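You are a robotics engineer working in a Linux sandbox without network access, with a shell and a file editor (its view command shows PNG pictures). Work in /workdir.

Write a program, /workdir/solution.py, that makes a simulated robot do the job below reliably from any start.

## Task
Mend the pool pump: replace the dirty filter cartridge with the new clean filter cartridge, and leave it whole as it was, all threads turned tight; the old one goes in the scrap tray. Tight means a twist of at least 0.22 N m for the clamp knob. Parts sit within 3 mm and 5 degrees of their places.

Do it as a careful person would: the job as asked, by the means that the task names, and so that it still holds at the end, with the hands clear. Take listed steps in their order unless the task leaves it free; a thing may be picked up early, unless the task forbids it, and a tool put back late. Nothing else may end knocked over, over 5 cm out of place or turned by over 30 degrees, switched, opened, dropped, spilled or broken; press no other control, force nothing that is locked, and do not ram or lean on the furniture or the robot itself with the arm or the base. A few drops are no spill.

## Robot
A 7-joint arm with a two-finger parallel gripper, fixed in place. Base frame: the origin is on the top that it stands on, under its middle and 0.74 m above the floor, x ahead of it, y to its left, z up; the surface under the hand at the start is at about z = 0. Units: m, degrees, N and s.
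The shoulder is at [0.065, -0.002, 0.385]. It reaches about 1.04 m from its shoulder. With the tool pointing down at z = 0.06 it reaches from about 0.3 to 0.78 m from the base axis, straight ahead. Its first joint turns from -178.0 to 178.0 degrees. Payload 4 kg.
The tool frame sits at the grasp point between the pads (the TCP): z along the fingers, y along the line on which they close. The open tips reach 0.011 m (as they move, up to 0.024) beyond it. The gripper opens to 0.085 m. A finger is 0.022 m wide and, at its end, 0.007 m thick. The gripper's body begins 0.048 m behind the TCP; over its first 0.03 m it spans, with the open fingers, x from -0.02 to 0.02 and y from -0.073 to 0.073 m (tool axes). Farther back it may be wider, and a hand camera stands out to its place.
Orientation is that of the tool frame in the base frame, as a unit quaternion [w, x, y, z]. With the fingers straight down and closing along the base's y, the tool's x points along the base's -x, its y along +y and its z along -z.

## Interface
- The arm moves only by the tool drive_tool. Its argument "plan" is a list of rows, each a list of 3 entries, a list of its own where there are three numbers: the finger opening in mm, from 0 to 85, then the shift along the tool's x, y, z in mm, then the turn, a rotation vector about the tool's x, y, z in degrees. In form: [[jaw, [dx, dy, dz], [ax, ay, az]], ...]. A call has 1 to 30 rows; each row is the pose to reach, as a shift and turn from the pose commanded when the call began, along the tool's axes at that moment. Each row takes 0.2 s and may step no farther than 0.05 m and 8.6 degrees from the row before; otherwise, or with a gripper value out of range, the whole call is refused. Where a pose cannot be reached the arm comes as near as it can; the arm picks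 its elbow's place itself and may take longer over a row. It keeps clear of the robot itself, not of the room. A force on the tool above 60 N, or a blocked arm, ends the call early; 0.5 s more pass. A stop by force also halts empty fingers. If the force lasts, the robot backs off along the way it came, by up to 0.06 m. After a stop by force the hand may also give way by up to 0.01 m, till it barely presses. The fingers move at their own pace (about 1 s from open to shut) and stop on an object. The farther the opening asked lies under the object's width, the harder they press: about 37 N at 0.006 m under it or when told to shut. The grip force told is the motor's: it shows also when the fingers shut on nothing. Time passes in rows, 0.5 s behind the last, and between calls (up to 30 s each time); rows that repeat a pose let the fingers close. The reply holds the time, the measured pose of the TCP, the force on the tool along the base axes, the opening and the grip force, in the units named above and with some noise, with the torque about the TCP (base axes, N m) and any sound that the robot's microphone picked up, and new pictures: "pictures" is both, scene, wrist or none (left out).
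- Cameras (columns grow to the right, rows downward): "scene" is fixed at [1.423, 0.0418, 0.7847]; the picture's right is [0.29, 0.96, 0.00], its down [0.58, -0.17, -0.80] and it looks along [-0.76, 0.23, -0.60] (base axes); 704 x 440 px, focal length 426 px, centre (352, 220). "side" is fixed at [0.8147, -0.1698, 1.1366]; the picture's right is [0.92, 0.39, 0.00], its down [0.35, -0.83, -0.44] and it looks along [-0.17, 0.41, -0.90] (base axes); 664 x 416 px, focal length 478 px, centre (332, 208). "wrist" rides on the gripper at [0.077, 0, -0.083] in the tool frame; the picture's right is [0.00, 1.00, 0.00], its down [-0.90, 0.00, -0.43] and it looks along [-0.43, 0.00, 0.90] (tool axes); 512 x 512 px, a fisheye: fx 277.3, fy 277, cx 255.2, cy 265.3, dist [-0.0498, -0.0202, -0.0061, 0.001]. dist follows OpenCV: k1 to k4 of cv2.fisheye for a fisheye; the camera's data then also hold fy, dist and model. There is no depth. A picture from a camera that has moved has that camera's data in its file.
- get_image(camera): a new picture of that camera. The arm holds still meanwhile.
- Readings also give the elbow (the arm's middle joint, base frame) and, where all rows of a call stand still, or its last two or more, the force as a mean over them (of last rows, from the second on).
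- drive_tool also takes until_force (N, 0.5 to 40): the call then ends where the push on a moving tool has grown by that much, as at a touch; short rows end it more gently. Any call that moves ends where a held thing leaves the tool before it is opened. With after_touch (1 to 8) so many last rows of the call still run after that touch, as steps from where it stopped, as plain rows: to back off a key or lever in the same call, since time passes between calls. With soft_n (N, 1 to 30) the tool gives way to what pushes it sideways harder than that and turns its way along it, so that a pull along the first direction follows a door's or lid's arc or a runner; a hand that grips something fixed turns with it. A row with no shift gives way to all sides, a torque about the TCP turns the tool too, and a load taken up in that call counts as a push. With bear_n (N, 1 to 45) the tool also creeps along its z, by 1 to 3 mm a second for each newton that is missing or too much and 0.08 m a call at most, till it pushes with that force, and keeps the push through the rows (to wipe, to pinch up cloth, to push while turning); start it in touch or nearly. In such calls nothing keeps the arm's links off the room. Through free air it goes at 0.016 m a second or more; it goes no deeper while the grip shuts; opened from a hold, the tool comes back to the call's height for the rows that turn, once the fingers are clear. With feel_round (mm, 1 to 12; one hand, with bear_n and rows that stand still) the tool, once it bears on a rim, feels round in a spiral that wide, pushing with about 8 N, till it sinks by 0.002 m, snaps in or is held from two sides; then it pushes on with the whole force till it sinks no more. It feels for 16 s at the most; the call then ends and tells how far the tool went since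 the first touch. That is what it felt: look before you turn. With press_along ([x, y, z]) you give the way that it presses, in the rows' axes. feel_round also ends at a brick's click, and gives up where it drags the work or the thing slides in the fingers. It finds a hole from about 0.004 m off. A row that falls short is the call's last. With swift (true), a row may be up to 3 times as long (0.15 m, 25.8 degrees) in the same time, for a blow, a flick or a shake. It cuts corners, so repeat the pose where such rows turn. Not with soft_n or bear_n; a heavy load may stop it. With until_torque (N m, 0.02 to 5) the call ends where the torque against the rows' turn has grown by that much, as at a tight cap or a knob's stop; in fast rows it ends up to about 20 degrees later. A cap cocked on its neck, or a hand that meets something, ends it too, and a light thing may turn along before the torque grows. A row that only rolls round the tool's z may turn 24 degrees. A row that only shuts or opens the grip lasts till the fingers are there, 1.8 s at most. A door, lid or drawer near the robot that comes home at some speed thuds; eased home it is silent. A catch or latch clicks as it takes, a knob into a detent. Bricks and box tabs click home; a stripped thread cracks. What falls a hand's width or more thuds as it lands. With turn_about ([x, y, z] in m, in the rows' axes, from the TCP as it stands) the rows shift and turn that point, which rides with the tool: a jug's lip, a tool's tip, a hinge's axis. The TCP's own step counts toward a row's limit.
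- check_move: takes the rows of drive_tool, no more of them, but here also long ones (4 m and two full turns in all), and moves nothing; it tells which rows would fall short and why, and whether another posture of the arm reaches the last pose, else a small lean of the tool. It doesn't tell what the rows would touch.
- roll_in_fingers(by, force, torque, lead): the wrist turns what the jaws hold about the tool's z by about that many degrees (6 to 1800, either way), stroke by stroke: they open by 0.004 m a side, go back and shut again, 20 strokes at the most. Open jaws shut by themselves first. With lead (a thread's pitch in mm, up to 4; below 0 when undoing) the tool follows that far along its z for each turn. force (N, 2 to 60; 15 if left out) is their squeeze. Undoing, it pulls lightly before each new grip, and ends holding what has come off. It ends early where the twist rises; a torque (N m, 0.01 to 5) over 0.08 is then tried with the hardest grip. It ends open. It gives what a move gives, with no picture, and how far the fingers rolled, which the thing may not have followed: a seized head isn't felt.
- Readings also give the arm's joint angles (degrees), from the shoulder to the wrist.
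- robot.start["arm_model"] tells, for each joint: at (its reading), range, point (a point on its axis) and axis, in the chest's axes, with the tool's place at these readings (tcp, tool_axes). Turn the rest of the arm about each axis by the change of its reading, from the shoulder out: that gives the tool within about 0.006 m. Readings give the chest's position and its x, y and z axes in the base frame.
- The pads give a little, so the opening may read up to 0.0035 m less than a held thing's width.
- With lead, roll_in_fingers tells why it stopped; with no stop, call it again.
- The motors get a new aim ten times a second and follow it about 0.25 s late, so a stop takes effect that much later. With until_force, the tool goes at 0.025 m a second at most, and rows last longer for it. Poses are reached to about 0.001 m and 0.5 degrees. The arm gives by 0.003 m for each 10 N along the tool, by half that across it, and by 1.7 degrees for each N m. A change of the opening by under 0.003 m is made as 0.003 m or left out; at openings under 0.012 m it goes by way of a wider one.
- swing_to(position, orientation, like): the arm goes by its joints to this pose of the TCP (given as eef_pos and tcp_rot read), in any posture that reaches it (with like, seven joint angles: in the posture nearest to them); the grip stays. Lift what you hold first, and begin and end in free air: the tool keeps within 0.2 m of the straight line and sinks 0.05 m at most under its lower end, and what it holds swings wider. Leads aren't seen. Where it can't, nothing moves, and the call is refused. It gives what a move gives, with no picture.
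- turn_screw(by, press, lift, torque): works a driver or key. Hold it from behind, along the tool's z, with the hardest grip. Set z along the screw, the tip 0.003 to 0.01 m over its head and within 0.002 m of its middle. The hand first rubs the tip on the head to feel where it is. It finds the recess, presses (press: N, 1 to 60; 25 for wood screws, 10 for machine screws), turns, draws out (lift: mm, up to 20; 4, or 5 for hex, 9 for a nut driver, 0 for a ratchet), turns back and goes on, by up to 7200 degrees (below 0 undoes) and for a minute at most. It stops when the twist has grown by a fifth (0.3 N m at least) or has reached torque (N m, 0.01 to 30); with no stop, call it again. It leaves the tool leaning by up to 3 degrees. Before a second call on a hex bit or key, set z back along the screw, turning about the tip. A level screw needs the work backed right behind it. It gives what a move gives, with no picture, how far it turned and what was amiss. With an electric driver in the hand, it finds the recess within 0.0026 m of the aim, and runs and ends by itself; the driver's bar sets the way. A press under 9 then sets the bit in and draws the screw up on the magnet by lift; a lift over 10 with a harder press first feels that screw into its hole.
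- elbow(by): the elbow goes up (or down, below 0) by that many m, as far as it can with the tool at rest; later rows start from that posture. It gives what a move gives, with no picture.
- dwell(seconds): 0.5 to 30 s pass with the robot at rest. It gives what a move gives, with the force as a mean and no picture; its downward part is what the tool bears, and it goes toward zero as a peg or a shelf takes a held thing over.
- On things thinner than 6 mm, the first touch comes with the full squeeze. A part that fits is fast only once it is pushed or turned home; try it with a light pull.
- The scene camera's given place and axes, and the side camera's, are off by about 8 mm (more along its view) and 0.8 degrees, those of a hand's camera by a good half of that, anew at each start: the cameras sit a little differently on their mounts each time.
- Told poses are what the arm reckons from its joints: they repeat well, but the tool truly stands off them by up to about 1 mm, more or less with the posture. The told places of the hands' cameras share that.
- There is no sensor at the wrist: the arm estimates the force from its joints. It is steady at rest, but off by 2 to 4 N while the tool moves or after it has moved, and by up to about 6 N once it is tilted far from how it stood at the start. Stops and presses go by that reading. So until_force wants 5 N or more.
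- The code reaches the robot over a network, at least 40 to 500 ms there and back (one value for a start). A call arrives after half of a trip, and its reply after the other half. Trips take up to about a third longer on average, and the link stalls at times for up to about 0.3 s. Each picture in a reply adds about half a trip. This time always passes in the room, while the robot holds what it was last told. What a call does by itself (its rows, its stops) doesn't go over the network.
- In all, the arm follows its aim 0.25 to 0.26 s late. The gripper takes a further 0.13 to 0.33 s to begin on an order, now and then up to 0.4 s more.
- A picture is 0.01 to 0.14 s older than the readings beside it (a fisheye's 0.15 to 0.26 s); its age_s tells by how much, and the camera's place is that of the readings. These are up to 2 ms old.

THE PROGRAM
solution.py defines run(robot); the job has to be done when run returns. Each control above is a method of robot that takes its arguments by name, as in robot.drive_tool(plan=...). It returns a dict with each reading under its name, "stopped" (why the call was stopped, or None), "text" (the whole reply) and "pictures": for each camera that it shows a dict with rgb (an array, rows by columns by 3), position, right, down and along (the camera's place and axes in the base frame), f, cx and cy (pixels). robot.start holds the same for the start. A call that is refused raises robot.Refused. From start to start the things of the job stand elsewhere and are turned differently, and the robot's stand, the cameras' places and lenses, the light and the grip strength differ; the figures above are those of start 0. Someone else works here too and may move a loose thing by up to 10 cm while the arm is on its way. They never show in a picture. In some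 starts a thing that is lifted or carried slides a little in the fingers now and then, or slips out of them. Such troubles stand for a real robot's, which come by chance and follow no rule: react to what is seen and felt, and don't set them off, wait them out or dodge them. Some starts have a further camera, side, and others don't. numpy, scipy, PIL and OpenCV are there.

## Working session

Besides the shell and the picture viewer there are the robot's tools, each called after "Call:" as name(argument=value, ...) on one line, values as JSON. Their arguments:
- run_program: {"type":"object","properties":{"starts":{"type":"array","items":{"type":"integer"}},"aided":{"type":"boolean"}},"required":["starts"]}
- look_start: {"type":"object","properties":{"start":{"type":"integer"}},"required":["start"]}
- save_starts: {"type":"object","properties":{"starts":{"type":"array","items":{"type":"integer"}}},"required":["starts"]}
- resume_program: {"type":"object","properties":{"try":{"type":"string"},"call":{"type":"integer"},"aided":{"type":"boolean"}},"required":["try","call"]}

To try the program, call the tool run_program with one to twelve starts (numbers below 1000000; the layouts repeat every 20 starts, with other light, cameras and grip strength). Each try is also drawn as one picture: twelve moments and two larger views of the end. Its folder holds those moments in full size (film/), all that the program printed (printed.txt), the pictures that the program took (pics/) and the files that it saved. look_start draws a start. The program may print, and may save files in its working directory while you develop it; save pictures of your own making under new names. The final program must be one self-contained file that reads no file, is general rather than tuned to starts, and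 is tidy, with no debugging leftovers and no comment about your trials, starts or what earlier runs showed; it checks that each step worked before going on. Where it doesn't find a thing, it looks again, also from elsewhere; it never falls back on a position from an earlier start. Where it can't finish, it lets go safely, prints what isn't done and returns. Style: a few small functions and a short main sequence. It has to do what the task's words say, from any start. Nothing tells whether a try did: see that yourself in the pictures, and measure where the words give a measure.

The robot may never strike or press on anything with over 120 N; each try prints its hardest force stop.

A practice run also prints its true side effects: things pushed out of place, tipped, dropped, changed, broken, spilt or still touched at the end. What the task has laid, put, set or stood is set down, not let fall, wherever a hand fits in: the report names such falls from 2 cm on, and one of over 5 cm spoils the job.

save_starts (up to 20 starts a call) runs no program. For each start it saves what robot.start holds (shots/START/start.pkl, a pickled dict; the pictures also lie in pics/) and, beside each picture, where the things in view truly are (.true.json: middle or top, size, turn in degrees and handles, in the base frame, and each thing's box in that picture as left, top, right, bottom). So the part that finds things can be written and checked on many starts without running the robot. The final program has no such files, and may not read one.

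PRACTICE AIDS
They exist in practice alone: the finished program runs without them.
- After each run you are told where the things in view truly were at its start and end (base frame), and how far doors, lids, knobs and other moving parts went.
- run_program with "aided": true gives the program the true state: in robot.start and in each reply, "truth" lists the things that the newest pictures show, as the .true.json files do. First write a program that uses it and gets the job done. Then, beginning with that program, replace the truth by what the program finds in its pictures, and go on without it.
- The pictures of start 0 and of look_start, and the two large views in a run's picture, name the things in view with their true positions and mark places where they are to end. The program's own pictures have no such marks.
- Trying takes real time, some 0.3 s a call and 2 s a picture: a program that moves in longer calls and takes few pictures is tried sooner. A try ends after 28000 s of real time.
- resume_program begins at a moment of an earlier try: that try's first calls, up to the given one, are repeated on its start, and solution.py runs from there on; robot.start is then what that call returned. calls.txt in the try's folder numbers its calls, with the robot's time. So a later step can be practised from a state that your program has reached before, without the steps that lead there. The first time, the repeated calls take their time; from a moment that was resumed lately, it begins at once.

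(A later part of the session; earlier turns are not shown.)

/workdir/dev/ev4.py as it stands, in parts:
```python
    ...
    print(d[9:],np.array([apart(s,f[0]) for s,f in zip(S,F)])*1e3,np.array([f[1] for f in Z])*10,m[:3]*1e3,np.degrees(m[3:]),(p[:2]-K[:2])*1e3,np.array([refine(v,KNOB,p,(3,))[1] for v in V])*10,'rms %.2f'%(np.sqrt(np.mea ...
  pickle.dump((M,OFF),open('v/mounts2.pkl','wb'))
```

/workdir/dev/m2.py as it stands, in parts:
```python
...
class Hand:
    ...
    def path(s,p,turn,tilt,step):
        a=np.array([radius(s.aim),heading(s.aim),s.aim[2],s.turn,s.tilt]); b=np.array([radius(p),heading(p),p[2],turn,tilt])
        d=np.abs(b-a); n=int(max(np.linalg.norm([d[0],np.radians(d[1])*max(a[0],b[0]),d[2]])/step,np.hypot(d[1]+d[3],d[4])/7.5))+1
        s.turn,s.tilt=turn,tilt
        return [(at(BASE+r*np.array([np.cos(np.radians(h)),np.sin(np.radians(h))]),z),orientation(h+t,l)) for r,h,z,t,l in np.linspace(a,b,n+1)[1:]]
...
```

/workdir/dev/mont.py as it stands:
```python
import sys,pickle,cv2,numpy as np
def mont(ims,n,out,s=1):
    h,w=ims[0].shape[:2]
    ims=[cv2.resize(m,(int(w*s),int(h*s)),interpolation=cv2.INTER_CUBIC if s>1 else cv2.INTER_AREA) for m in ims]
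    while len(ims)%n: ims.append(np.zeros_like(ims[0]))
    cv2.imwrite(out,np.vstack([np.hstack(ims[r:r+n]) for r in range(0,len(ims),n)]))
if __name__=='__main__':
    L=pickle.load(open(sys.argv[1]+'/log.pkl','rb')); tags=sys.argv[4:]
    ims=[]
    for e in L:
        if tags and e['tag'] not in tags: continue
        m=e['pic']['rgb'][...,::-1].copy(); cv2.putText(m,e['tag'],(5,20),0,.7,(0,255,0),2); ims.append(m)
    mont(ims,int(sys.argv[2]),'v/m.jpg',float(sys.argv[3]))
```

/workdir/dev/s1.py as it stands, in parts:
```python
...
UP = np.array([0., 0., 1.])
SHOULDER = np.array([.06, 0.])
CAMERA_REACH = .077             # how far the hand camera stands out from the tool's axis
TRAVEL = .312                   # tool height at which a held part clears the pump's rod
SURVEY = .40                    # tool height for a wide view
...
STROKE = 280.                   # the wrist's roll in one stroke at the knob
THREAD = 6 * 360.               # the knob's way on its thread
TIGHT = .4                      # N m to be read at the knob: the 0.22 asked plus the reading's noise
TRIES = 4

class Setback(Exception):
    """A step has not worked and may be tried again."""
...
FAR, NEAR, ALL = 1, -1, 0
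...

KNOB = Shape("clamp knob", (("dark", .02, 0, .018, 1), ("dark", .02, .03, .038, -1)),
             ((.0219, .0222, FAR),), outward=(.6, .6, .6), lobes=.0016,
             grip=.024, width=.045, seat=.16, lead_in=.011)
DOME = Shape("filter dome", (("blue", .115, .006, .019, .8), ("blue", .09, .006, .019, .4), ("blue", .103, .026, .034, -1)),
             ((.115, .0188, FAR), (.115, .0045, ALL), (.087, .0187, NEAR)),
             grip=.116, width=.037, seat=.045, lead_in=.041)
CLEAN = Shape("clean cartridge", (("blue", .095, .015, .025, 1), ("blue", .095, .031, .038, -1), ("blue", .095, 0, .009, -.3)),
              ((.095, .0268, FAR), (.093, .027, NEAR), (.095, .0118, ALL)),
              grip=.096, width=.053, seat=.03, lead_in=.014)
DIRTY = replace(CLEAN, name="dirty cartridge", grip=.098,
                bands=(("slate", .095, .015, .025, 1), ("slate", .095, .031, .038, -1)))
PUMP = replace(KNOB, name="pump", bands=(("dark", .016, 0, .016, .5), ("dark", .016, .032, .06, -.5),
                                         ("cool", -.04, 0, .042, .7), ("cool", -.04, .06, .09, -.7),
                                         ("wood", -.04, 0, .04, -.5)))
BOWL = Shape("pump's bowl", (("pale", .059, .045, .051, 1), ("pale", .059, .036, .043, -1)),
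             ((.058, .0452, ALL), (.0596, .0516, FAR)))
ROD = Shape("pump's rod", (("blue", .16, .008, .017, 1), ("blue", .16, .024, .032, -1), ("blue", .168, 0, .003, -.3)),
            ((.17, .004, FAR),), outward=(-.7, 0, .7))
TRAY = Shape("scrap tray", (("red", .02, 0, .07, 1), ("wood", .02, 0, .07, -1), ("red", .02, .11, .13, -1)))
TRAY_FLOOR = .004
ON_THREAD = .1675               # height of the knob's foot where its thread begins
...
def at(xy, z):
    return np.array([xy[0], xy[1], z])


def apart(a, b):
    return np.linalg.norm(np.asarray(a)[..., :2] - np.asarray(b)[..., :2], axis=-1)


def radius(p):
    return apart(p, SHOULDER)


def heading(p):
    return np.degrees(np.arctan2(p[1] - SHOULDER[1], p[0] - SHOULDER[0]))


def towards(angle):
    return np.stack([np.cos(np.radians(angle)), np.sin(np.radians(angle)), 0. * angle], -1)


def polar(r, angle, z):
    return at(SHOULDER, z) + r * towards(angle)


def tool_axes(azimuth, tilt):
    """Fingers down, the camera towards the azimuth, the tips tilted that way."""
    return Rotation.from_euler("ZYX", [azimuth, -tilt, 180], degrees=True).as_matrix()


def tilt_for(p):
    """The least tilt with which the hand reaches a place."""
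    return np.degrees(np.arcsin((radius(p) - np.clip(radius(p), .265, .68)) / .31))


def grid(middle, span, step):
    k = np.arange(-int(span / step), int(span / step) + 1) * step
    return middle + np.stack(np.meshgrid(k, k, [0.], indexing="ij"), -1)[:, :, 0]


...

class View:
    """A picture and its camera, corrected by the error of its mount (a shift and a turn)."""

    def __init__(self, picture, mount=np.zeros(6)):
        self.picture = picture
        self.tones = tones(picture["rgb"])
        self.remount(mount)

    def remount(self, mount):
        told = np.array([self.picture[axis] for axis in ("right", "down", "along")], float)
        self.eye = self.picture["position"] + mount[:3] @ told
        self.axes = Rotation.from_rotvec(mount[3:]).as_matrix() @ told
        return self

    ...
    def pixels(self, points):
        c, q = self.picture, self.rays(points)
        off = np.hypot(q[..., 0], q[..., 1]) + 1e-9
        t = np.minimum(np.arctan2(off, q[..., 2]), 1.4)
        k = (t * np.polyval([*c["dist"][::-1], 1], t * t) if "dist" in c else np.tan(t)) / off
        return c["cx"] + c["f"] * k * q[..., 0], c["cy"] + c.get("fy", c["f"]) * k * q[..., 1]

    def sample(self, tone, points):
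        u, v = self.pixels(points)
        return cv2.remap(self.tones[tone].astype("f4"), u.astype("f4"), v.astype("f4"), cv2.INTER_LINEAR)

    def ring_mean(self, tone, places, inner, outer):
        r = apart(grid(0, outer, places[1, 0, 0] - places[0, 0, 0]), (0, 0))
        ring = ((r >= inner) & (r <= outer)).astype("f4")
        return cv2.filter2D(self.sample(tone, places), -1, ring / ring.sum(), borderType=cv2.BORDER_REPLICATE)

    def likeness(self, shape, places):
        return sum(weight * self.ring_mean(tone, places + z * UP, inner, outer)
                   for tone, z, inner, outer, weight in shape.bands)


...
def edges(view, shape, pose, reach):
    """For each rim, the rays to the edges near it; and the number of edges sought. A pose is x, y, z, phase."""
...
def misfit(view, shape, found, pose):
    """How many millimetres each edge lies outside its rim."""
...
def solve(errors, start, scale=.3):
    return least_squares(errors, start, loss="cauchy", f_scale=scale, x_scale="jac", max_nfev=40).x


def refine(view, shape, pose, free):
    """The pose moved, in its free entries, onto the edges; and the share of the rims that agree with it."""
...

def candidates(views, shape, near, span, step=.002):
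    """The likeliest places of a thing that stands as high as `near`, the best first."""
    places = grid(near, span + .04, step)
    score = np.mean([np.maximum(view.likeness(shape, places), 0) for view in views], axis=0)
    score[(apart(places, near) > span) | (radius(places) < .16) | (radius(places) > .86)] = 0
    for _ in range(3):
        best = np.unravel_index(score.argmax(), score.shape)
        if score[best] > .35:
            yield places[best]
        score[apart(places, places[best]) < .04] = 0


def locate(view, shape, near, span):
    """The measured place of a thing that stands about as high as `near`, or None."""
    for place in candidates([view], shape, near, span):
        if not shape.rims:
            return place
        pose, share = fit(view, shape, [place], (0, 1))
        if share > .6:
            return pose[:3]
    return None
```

```bash
cd /workdir && python - <<'E'
s=open('dev/s1.py').read()
s=s.replace("((.115, .0188, FAR), (.115, .0045, ALL), (.087, .0187, NEAR)),\n             grip=.116","((.1157, .0188, ALL), (.1157, .0045, ALL)),\n             grip=.114")
s=s.replace("((.095, .0268, FAR), (.093, .027, NEAR), (.095, .0118, ALL))","((.0956, .0268, FAR), (.0936, .027, NEAR), (.0956, .0118, ALL))")
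s=s.replace("TRIES = 4","TRIES = 6")
s=s[:s.index("def locate(")]
s+='''def locate(view, shape, near, span):
    """The measured place of a thing that stands about as high as `near`, or None."""
    for place in candidates(view, shape, near, span):
        if not shape.rims:
            return place
        for free, enough in (((0, 1), .65), ((0, 1, 2), .7)):
            pose, share = fit(view, shape, [place], free)
            if share > enough and -.02 < pose[2] - near[2] < .05:
                return pose[:3]
    return None


def mount_error(views, near):
    """The error of the hand camera's mount that makes all views agree on the knob, and the knob's place."""
    poses = [fit(view, KNOB, [near, *candidates(view, PUMP, near, .03)], (0, 1, 2))[0] for view in views]
    x = np.concatenate([np.zeros(6), near[:2], poses[0][3:]])
    for reach, scale in ((.004, 2), (.003, .5), (.002, .3)):
        found = [edges(view, KNOB, pose, reach)[0] for view, pose in zip(views, poses)]

        def errors(x):
            pose = np.insert(x[6:], 2, KNOB.seat)
            return np.concatenate([misfit(view.remount(x[:6]), KNOB, rims, pose) for view, rims in zip(views, found)]
                                  + [x[:6] / .02])

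        x = solve(errors, x, scale)
        poses = [np.insert(x[6:], 2, KNOB.seat)] * len(views)
    if min(refine(view.remount(x[:6]), KNOB, poses[0], (3,))[1] for view in views) < .7:
        raise Setback("the views of the knob do not agree")
    return x[:6], poses[0][:3]


# ---------------------------------------------------------------- moving

class Hand:
    """The tool, moved round the shoulder. Its turn is the azimuth of its camera less its heading."""

    def __init__(self, robot):
        self.robot, self.opening, self.tilt = robot, .085, 0.
        self.held, self.hold = None, None       # the part carried, and its place in the tool's axes
        self.mount = np.zeros(6)
        self.read(robot.start)
        self.reset_aim()
        camera = robot.get_image(camera="wrist")["pictures"]["wrist"]
        self.stand_off = camera_axes(camera) @ (camera["position"] - self.place)

    def read(self, reply):
        self.place, self.width = np.array(reply["eef_pos"], float), reply["grip_width"]
        self.axes = Rotation.from_quat(np.roll(reply["tcp_rot"], -1)).as_matrix()
        self.twist, self.wrist = reply["moment"][2], reply["joint angles"][6]
        return reply["stopped"]

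    def reset_aim(self):
        self.aim, self.aim_axes = self.place, self.axes
        turn = np.degrees(np.arctan2(self.axes[1, 0], self.axes[0, 0])) - heading(self.place)
        self.turn = self.wrist + (turn - self.wrist + 180) % 360 - 180

    def drive(self, poses, **limits):
        """Runs through the poses; True if one of the limits ended that early."""
        for first in range(0, len(poses), 30):
            rows = poses[first:first + 30]
            plan = [[self.opening * 1000, ((place - self.aim) @ self.aim_axes * 1000).tolist(),
                     Rotation.from_matrix(self.aim_axes.T @ axes).as_rotvec(degrees=True).tolist()]
                    for place, axes in rows]
            stopped = self.read(self.robot.drive_tool(plan=plan, **limits)) or ""
            short = not stopped and np.linalg.norm(self.place - rows[-1][0]) > .005
            if stopped or short or "bear_n" in limits:
                self.reset_aim()
            else:
                self.aim, self.aim_axes = rows[-1]
            if self.held and ("left the tool" in stopped or self.width < self.held.width - .007):
                lost, self.held = self.held, None
                raise Setback(f"the {lost.name} slipped out of the fingers")
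            if (stopped or short) and not limits:
                raise Setback("the arm did not get where it was sent")
            if stopped:
                return True
        return False

    def go(self, goal, turn=None, tilt=None, step=.035, **limits):
        here = np.array([radius(self.aim), heading(self.aim), self.aim[2], self.turn, self.tilt])
        self.turn, self.tilt = self.turn if turn is None else turn, self.tilt if tilt is None else tilt
        there = np.array([radius(goal), heading(goal), goal[2], self.turn, self.tilt])
        out, around, up, rolled, tilted = np.abs(there - here)
        length = np.linalg.norm([out, np.radians(around) * max(here[0], there[0]), up])
        rows = int(max(length / step, np.hypot(around + rolled, tilted) / 7.5)) + 1
        return self.drive([(polar(r, angle, z), tool_axes(angle + turn, tilt))
                           for r, angle, z, turn, tilt in np.linspace(here, there, rows + 1)[1:]], **limits)

    def rise(self):
        if self.aim[2] < TRAVEL - .005:
            self.go(at(self.aim, TRAVEL), step=.025)

    def travel(self, goal, turn=0., tilt=None):
        """To a place above the things, by way of the travel height."""
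        self.rise()
        self.go(goal, turn, tilt)
        self.aim = self.aim + .4 * (self.place - self.aim)      # stops leave the aim a little off

    def roll(self, turn, rate=23.5, **limits):
        angles = np.linspace(0, self.turn - turn, int(abs(self.turn - turn) / rate) + 2)[1:]
        self.turn = turn
        return self.drive([(self.aim, self.aim_axes @ Rotation.from_euler("z", angle, degrees=True).as_matrix())
                           for angle in angles], **limits)

    def open(self, opening=.085):
        self.held = None
        if opening != self.opening:
            self.opening = opening
            self.drive([(self.aim, self.aim_axes)])

    def close(self, part):
        self.open(part.width - .015)
        if abs(self.width - part.width) > .005:
            raise Setback(f"the fingers did not close on the {part.name}")

    def feel_down(self):
        """Bears on the held part and feels round till it drops into its seat."""
        self.drive([(self.aim, self.aim_axes)] * 3, bear_n=8, feel_round=4, press_along=(-UP @ self.aim_axes).tolist())

    def look(self):
        self.read(self.robot.dwell(seconds=.5))     # a picture is older than its readings
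        camera = self.robot.get_image(camera="wrist")["pictures"]["wrist"]
        return View({**camera, "position": self.place + self.stand_off @ camera_axes(camera)}, self.mount)

    def take_hold(self, part, place):
        """Measures where a part that was just gripped at `place` sits between the fingers."""
        pose, share = fit(self.look(), part, [place], (0, 1))
        self.held, self.hold = part, ((pose[:3] if share > .5 else place) - self.place) @ self.axes

    def held_place(self):
        """Where the held part is, measured anew, as it may have slid down between the fingers."""
        view = self.look()
        place = self.place + self.axes @ self.hold
        pose, share = fit(view, self.held, [place - slide * UP for slide in np.arange(0, .021, .004)], (2,))
        return pose[:3] if share > .3 else place


# ---------------------------------------------------------------- handling

class Bench:
    """The hand, and where the things were last seen."""

    def __init__(self, robot):
        self.robot, self.hand = robot, Hand(robot)
        self.pump, self.places, self.view = None, {}, None
        self.middle = heading(self.hand.place)

    def look_down_on(self, place, z=TRAVEL):
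        r = radius(place)
        stand = polar(max(r - CAMERA_REACH - .005, min(r, .26)), heading(place), z)
        self.hand.travel(stand, tilt=None if self.hand.held else tilt_for(stand))
        self.view = self.hand.look()
        return self.view

    def wide_views(self):
        yield View(self.robot.get_image(camera="scene")["pictures"]["scene"])
        for r, angle in ((.5, 0), (.7, 0), (.5, -30), (.5, 30), (.35, 0)):
            yield self.look_down_on(polar(r, self.middle + angle, 0), SURVEY)

    def guesses(self, shape):
        if shape in self.places:
            yield self.places[shape]
        if self.pump is not None and (shape.seat or shape in (BOWL, ROD)):
            yield at(self.pump, shape.seat)
        for view in self.wide_views():
            yield from candidates(view, shape, at(SHOULDER, KNOB.seat if shape is PUMP else 0), .86, .004)

    def find(self, shape):
        """The thing's place, measured from above; where it is not as last seen, it is sought from elsewhere."""
        for guess in self.guesses(shape):
            place = locate(self.look_down_on(guess), shape, guess, .13)
            if place is not None:
                self.places[shape] = place
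                return place
        raise Setback(f"the {shape.name} is nowhere to be seen")

    def on_pump(self, place):
        return apart(place, self.pump) < .02 and place[2] > .02

    def seated(self, part, place):
        return self.on_pump(place) and abs(place[2] - part.seat) < .005

    def bare_spot(self):
        """A roomy place on the table near the pump, from the last view."""
        places = grid(self.pump, .4, .005)
        bare = self.view.ring_mean("wood", places, 0, .008) > .7
        room = cv2.distanceTransform(bare.astype("u1"), cv2.DIST_L2, 5) * .005
        score = np.minimum(room, .11) - .2 * apart(places, self.pump) - (np.abs(radius(places) - .47) > .14)
        best = np.unravel_index(score.argmax(), score.shape)
        if room[best] < .06:
            raise Setback("there is no room on the table")
        return places[best]

    def clear_turn(self, grasp):
        """The least turn that keeps the fingers and the camera over bare table at this grasp point."""
        corners = np.array([[(0, -.07, 0), (0, .07, 0)] + [(x, y, -.07) for x in (.08, .12) for y in (-.03, .03)]])

        def merit(turn):
            return self.view.sample("wood", grasp + corners @ tool_axes(heading(grasp) + turn, 0).T).mean() - abs(turn) / 1000

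        return max((0, 45, -45, 90, -90, 135, -135), key=merit)

    def pick(self, part, place, tilt):
        hand, grasp = self.hand, place + part.grip * UP
        hand.open()
        hand.travel(at(place, TRAVEL), 0 if tilt or self.on_pump(place) else self.clear_turn(grasp), tilt)
        hand.go(at(place, grasp[2] + .06), step=.025)
        for gap in (.06, 0):
            place = locate(hand.look(), part, place, .012)
            if place is None or apart(place, hand.place) > (.006 if gap else .003):
                raise Setback(f"the {part.name} has moved")
            if gap and hand.go(place + part.grip * UP, step=.005, until_force=6):
                raise Setback(f"the fingers met something on the way to the {part.name}")
        hand.close(part)
        hand.take_hold(part, place)
        hand.go(hand.aim + .03 * UP, step=.008)

    def lower(self, goal, turn=0., lead_in=0.):
        """Brings the held part down on the goal till it touches; how far it then still is above it."""
        hand = self.hand
        hand.travel(at(goal, TRAVEL), turn)
        tool = goal - hand.axes @ hand.hold
        hand.go(tool + (lead_in + .025) * UP, step=.02)
        hand.go(tool - .006 * UP, step=.004, until_force=6)
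        return hand.held_place()[2] - goal[2]

    def let_go(self, place):
        self.places[self.hand.held] = place
        self.hand.open(self.hand.held.width + .025)
        self.hand.rise()

    def set_down(self, goal):
        hand = self.hand
        if self.lower(goal, 0 if hand.tilt or goal[2] else self.clear_turn(goal + hand.held.grip * UP)) > .006:
            raise Setback(f"the {hand.held.name} met something on the way down")
        self.let_go(goal)

    def insert(self, target, z, play):
        """Brings the held part down over the rod till its foot is within `play` of the height z."""
        hand = self.hand
        self.pump = self.find(target)
        gap = self.lower(at(self.pump, z), lead_in=hand.held.lead_in)
        for _ in range(2):
            if gap > play:
                hand.feel_down()
                gap = hand.held_place()[2] - z
        if gap > play:
            raise Setback(f"the {hand.held.name} does not go home")

    def stroke(self, z, by, rate=23.5, **limits):
        """Grips the knob, whose foot is at z, and turns it: counter-clockwise if `by` is above 0."""
        hand = self.hand
        hand.open(KNOB.width + .016)
        hand.roll(-by / 2)
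        hand.go(at(self.pump, z + KNOB.grip), tilt=0., step=.015)
        hand.close(KNOB)
        return hand.roll(by / 2, rate, **limits)

    def free_hand(self):
        """Sets down what the hand holds and takes it clear of everything."""
        for _ in range(3):
            try:
                if self.hand.held:
                    self.look_down_on(self.pump, SURVEY)
                    self.set_down(self.bare_spot())
                self.hand.open()
                return self.hand.rise()
            except (Setback, self.robot.Refused) as setback:
                print(f"While freeing the hand: {setback}.")


# ---------------------------------------------------------------- the job
# A step returns True once it sees that its work is done; till then it does that work and is called again.

def find_pump(bench):
    hand, knob = bench.hand, bench.find(PUMP)
    views = [bench.view]
    for turn, z, back in ((0, SURVEY, 1), (-110, .225, 1), (0, .225, 1), (110, .225, 1), (0, .225, 0)):
        hand.go(at(knob, z) - back * CAMERA_REACH * towards(heading(knob) + turn), turn, 0.)
        views.append(hand.look())
    hand.mount, knob = mount_error(views, at(knob, KNOB.seat))
    bench.pump, bench.middle = at(knob, 0), heading(knob)
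    return True


def remove_knob(bench):
    hand, place = bench.hand, bench.find(KNOB)
    if not bench.on_pump(place):
        return True
    spot, bench.pump = bench.bare_spot(), at(place, 0)
    hand.go(at(place, .225))
    for turned in np.arange(STROKE, 1.6 * THREAD, STROKE):
        z = np.interp(turned - STROKE, (0, THREAD), (KNOB.seat, ON_THREAD))
        bench.stroke(z, STROKE)
        if turned > THREAD and not hand.go(hand.aim + .012 * UP, step=.002, until_force=5):
            hand.take_hold(KNOB, hand.place - KNOB.grip * UP)
            return bench.set_down(spot)
    raise Setback("the knob does not come off")


def remove_dome(bench):
    place = bench.find(DOME)
    if not bench.on_pump(place):
        return True
    spot = bench.bare_spot()
    bench.pick(DOME, place, 0.)
    bench.set_down(spot)


def scrap_dirty_cartridge(bench):
    tray = bench.find(TRAY)
    place = bench.find(DIRTY)
    if np.max(apart(place, tray)) < .05 and place[2] < .02:
        return True
    bench.pick(DIRTY, place, tilt_for(tray) if bench.on_pump(place) else tilt_for(place))
    bench.set_down(at(bench.find(TRAY), TRAY_FLOOR))


def fit_part(bench, part):
    place = bench.find(part)
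    if bench.seated(part, place):
        return True
    bench.pick(part, place, tilt_for(place))
    bench.insert(BOWL, part.seat, .004)
    bench.let_go(at(bench.pump, part.seat))


def start_knob(bench):
    hand, place = bench.hand, bench.find(KNOB)
    if bench.on_pump(place):
        return True
    bench.pick(KNOB, place, tilt_for(place))
    bench.insert(ROD, ON_THREAD, .0018)
    hand.held, bench.places[KNOB] = None, at(bench.pump, ON_THREAD)
    hand.go(hand.aim - .001 * UP)
    hand.roll(-STROKE / 2)
    hand.open()


def tighten_knob(bench):
    hand, place = bench.hand, bench.find(KNOB)
    if not bench.on_pump(place):
        return start_knob(bench)
    bench.pump, snug, proofs = at(place, 0), False, 0
    hand.go(at(place, .225))
    for _ in range(20):
        z = KNOB.seat + .001
        snug = bench.stroke(z, -40, rate=3, until_torque=.5) if snug else bench.stroke(z, -STROKE, until_torque=.3)
        loaded = hand.twist
        hand.open(KNOB.width + .016)
        proofs += loaded - hand.twist >= TIGHT
        if proofs == 2:
            return knob_is_down(bench)
    raise Setback("the knob does not get tight")


def knob_is_down(bench):
    """Whether the knob sits on the dome: its height follows from a slanted view and one from above."""
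    slanted = bench.hand.look()
    bench.places[KNOB] = at(bench.pump, KNOB.seat)
    pose, share = fit(slanted, KNOB, [bench.find(KNOB)], (2,))
    return share > .5 and abs(pose[2] - KNOB.seat) < .002


STEPS = (("find the pump", find_pump),
         ("unscrew the clamp knob", remove_knob),
         ("take the dome off", remove_dome),
         ("put the dirty cartridge in the scrap tray", scrap_dirty_cartridge),
         ("fit the clean cartridge", lambda bench: fit_part(bench, CLEAN)),
         ("put the dome back", lambda bench: fit_part(bench, DOME)),
         ("set the knob on its thread", start_knob),
         ("turn the knob tight", tighten_knob))


def succeeds(step, bench):
    for _ in range(TRIES):
        try:
            if step(bench):
                return True
        except (Setback, bench.robot.Refused) as setback:
            print(f"Setback: {setback}.")
            bench.free_hand()
    return False


def run(robot):
    bench = Bench(robot)
    for number, (_, step) in enumerate(STEPS):
        if not succeeds(step, bench):
            print("Not done: " + "; ".join(words for words, _ in STEPS[number:]) + ".")
            break
    else:
        print("The clean cartridge is in, the knob is tight and the dirty cartridge is in the tray.")
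    bench.free_hand()
'''
s=s.replace('''def candidates(views, shape, near, span, step=.002):''','''def candidates(view, shape, near, span, step=.002):''').replace("score = np.mean([np.maximum(view.likeness(shape, places), 0) for view in views], axis=0)","score = view.likeness(shape, places)")
s=s.replace('''        told = np.array([self.picture[axis] for axis in ("right", "down", "along")], float)
''','''        told = camera_axes(self.picture)
''').replace('''class View:''','''def camera_axes(picture):
    return np.array([picture[axis] for axis in ("right", "down", "along")], float)


class View:''')
open('dev/s2.py','w').write(s)
E
cat > dev/tail.py <<'E'


# ---- practice-only tracing
import builtins as _b, pickle as _pk, traceback as _tb, time as _time
_T=[]; _V=[]; _now=[0.]
def _f(x):
    if isinstance(x,Shape): return x.name
    if isinstance(x,View): return 'v%s'%getattr(x,'n','')
    if isinstance(x,np.ndarray): return np.array2string(x*1000 if x.size<=6 else x.ravel()[:1],precision=1,suppress_small=True,separator=' ')
    if isinstance(x,(list,tuple)): return '('+','.join(map(_f,x))+')'
    if isinstance(x,float): return '%.4g'%x
    if isinstance(x,(Hand,Bench)): return ''
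    return str(x)
def _log(*a): _T.append('%6.1f '%_now[0]+' '.join(map(str,a)))
def print(*a): _log('PRINT',*a); _b.print('%.0fs'%_now[0],*a)
def _wrap(o,n,extra=None):
    g=o[n] if isinstance(o,dict) else getattr(o,n)
    def w(*a,**k):
        r=g(*a,**k); _log(n,*map(_f,a),k or '','->',_f(r),extra(a) if extra else ''); return r
    if isinstance(o,dict): o[n]=w
    else: setattr(o,n,w)
for _n in ('locate','mount_error'): _wrap(globals(),_n)
_fit=fit
def fit(v,s,st,fr):
    r=_fit(v,s,st,fr); _log('   fit',_f(v),s.name,fr,_f(r[0][:3]),'%.2f'%r[1]); return r
for _n in ('bare_spot','clear_turn','lower'): _wrap(Bench,_n)
_wrap(Bench,'stroke',lambda a:'turn %.0f Mz %.2f'%(a[0].hand.turn,a[0].hand.twist))
_wrap(Hand,'open',lambda a:'w %.1f Mz %.2f'%(a[0].width*1e3,a[0].twist))
_wrap(Hand,'take_hold',lambda a:_f(a[0].hold)); _wrap(Hand,'feel_down',lambda a:_f(a[0].place))
_wrap(Hand,'held_place',lambda a:'slide '+_f(a[0].place+a[0].axes@a[0].hold)+' err '+_f(a[0].place-a[0].aim))
_read=Hand.read
def _r(s,o):
    _now[0]=o['time']
    if o['stopped']: _log('STOP',o['stopped'][:70],o['eef_pos'],o['ft_force'])
    for l in o['text'].split('\n'):
        if any(w in l for w in('thud','click','crack','sound')): _log('SOUND',l)
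    return _read(s,o)
Hand.read=_r
_vi=View.__init__
def _v(s,p,m=np.zeros(6)):
    _vi(s,p,m); s.n=len(_V); _V.append(dict(pic={**p,'rgb':cv2.imencode('.png',p['rgb'])[1]},mount=m,t=_now[0]))
View.__init__=_v
_suc=succeeds
def succeeds(step,bench): _log('==== STEP',step.__name__); return _suc(step,bench)
_run=run
def run(robot):
    try: _run(robot)
    except Exception: print(_tb.format_exc())
    _b.print('end %.0fs'%_now[0],'feels',sum('feel_down' in l for l in _T))
    open('trace.txt','w').write('\n'.join(_T)); _pk.dump(_V,open('views.pkl','wb'))
E
cat > dev/t1.py <<'E'
import sys,pickle,glob,time; sys.path.insert(0,'dev')
from s2 import *
from mont import mont
np.set_printoptions(precision=3,suppress=True,linewidth=220)
M,OFF=pickle.load(open('v/mounts2.pkl','rb')); ims=[]
for d in M:
    L=pickle.load(open(d+'/log.pkl','rb')); C=[e for e in L if e['tag'] in('cal','survey')]; C[0],C[1]=C[1],C[0]; K=at(C[0]['truth']['clamp knob']['centre'],.16)
    V=[View(e['pic']) for e in C]; k=locate(V[0],PUMP,K+[.02,.02,0],.13)
    try: m,p=mount_error(V,at(k,.16)); print(d,(k-K)*1e3,(m-M[d])*1e3)
    except Setback as e: print(d,e)
    b=Bench.__new__(Bench); b.pump=at(K,0); b.view=View(C[0]['pic'],M[d]); s=b.bare_spot(); t=b.clear_turn(s+.024*UP)
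    im=C[0]['pic']['rgb'][...,::-1].copy()
    for u in np.array(b.view.pixels(s+.06*towards(np.arange(0,360,10.)))).T: cv2.circle(im,tuple(u.astype(int)),2,(0,255,0),-1)
    cv2.putText(im,'%d r%.2f'%(t,radius(s)),(5,25),0,.9,(0,255,0),2); ims.append(im)
mont(ims,6,'v/m.jpg',.55)
E
python dev/t1.py
```

```text
runs/007_start0 [-4.462 -2.497  0.   ] [ 0.407  0.466 -0.177 -2.405  3.118  0.374]
runs/007_start10 [2.772 1.831 0.   ] [-0.345 -0.006 -0.205  0.756 -2.593 -0.507]
runs/007_start13 [-4.605 -1.293  0.   ] [-0.84   1.413  0.072 -8.672 -6.676 -0.269]
runs/007_start18 the views of the knob do not agree
runs/007_start2 [ 2.865 -3.834  0.   ] [ 0.059  0.619 -0.056 -3.66   0.58   0.206]
runs/007_start6 [ -0.942  -3.085 -12.69 ] [-0.024  0.246 -0.178 -0.836 -0.009 -0.119]
runs/008_start1 the views of the knob do not agree
runs/008_start11 [-6.109 -2.921 -8.46 ] [-0.344  0.539 -0.173 -2.729 -2.411 -0.37 ]
runs/008_start12 [-1.804 -2.738  0.   ] [-0.701  0.444 -0.138 -2.358 -5.259 -0.65 ]
runs/008_start15 the views of the knob do not agree
runs/008_start16 [4.49  1.797 0.   ] [ 0.772  0.269 -0.186 -1.182  5.936  0.666]
runs/008_start17 [-1.311  1.366  0.   ] [-0.11  -0.693 -0.291  5.151 -0.747 -0.135]
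runs/008_start19 [-4.895  1.082  0.   ] [ 0.35  -0.123 -0.107  1.265  2.554  0.139]
runs/008_start3 [-4.554 -0.357  0.   ] [-0.298  0.135 -0.153 -0.409 -2.254 -0.218]
runs/008_start4 the views of the knob do not agree
runs/008_start5 [-1.295 -1.986  6.764] [ 0.046 -0.321 -0.266  3.228  0.47  -0.067]
runs/008_start8 the views of the knob do not agree
runs/008_start9 [-1.371  3.649  6.721] [ 0.28  -0.086 -0.167  1.071  2.187  0.525]
```

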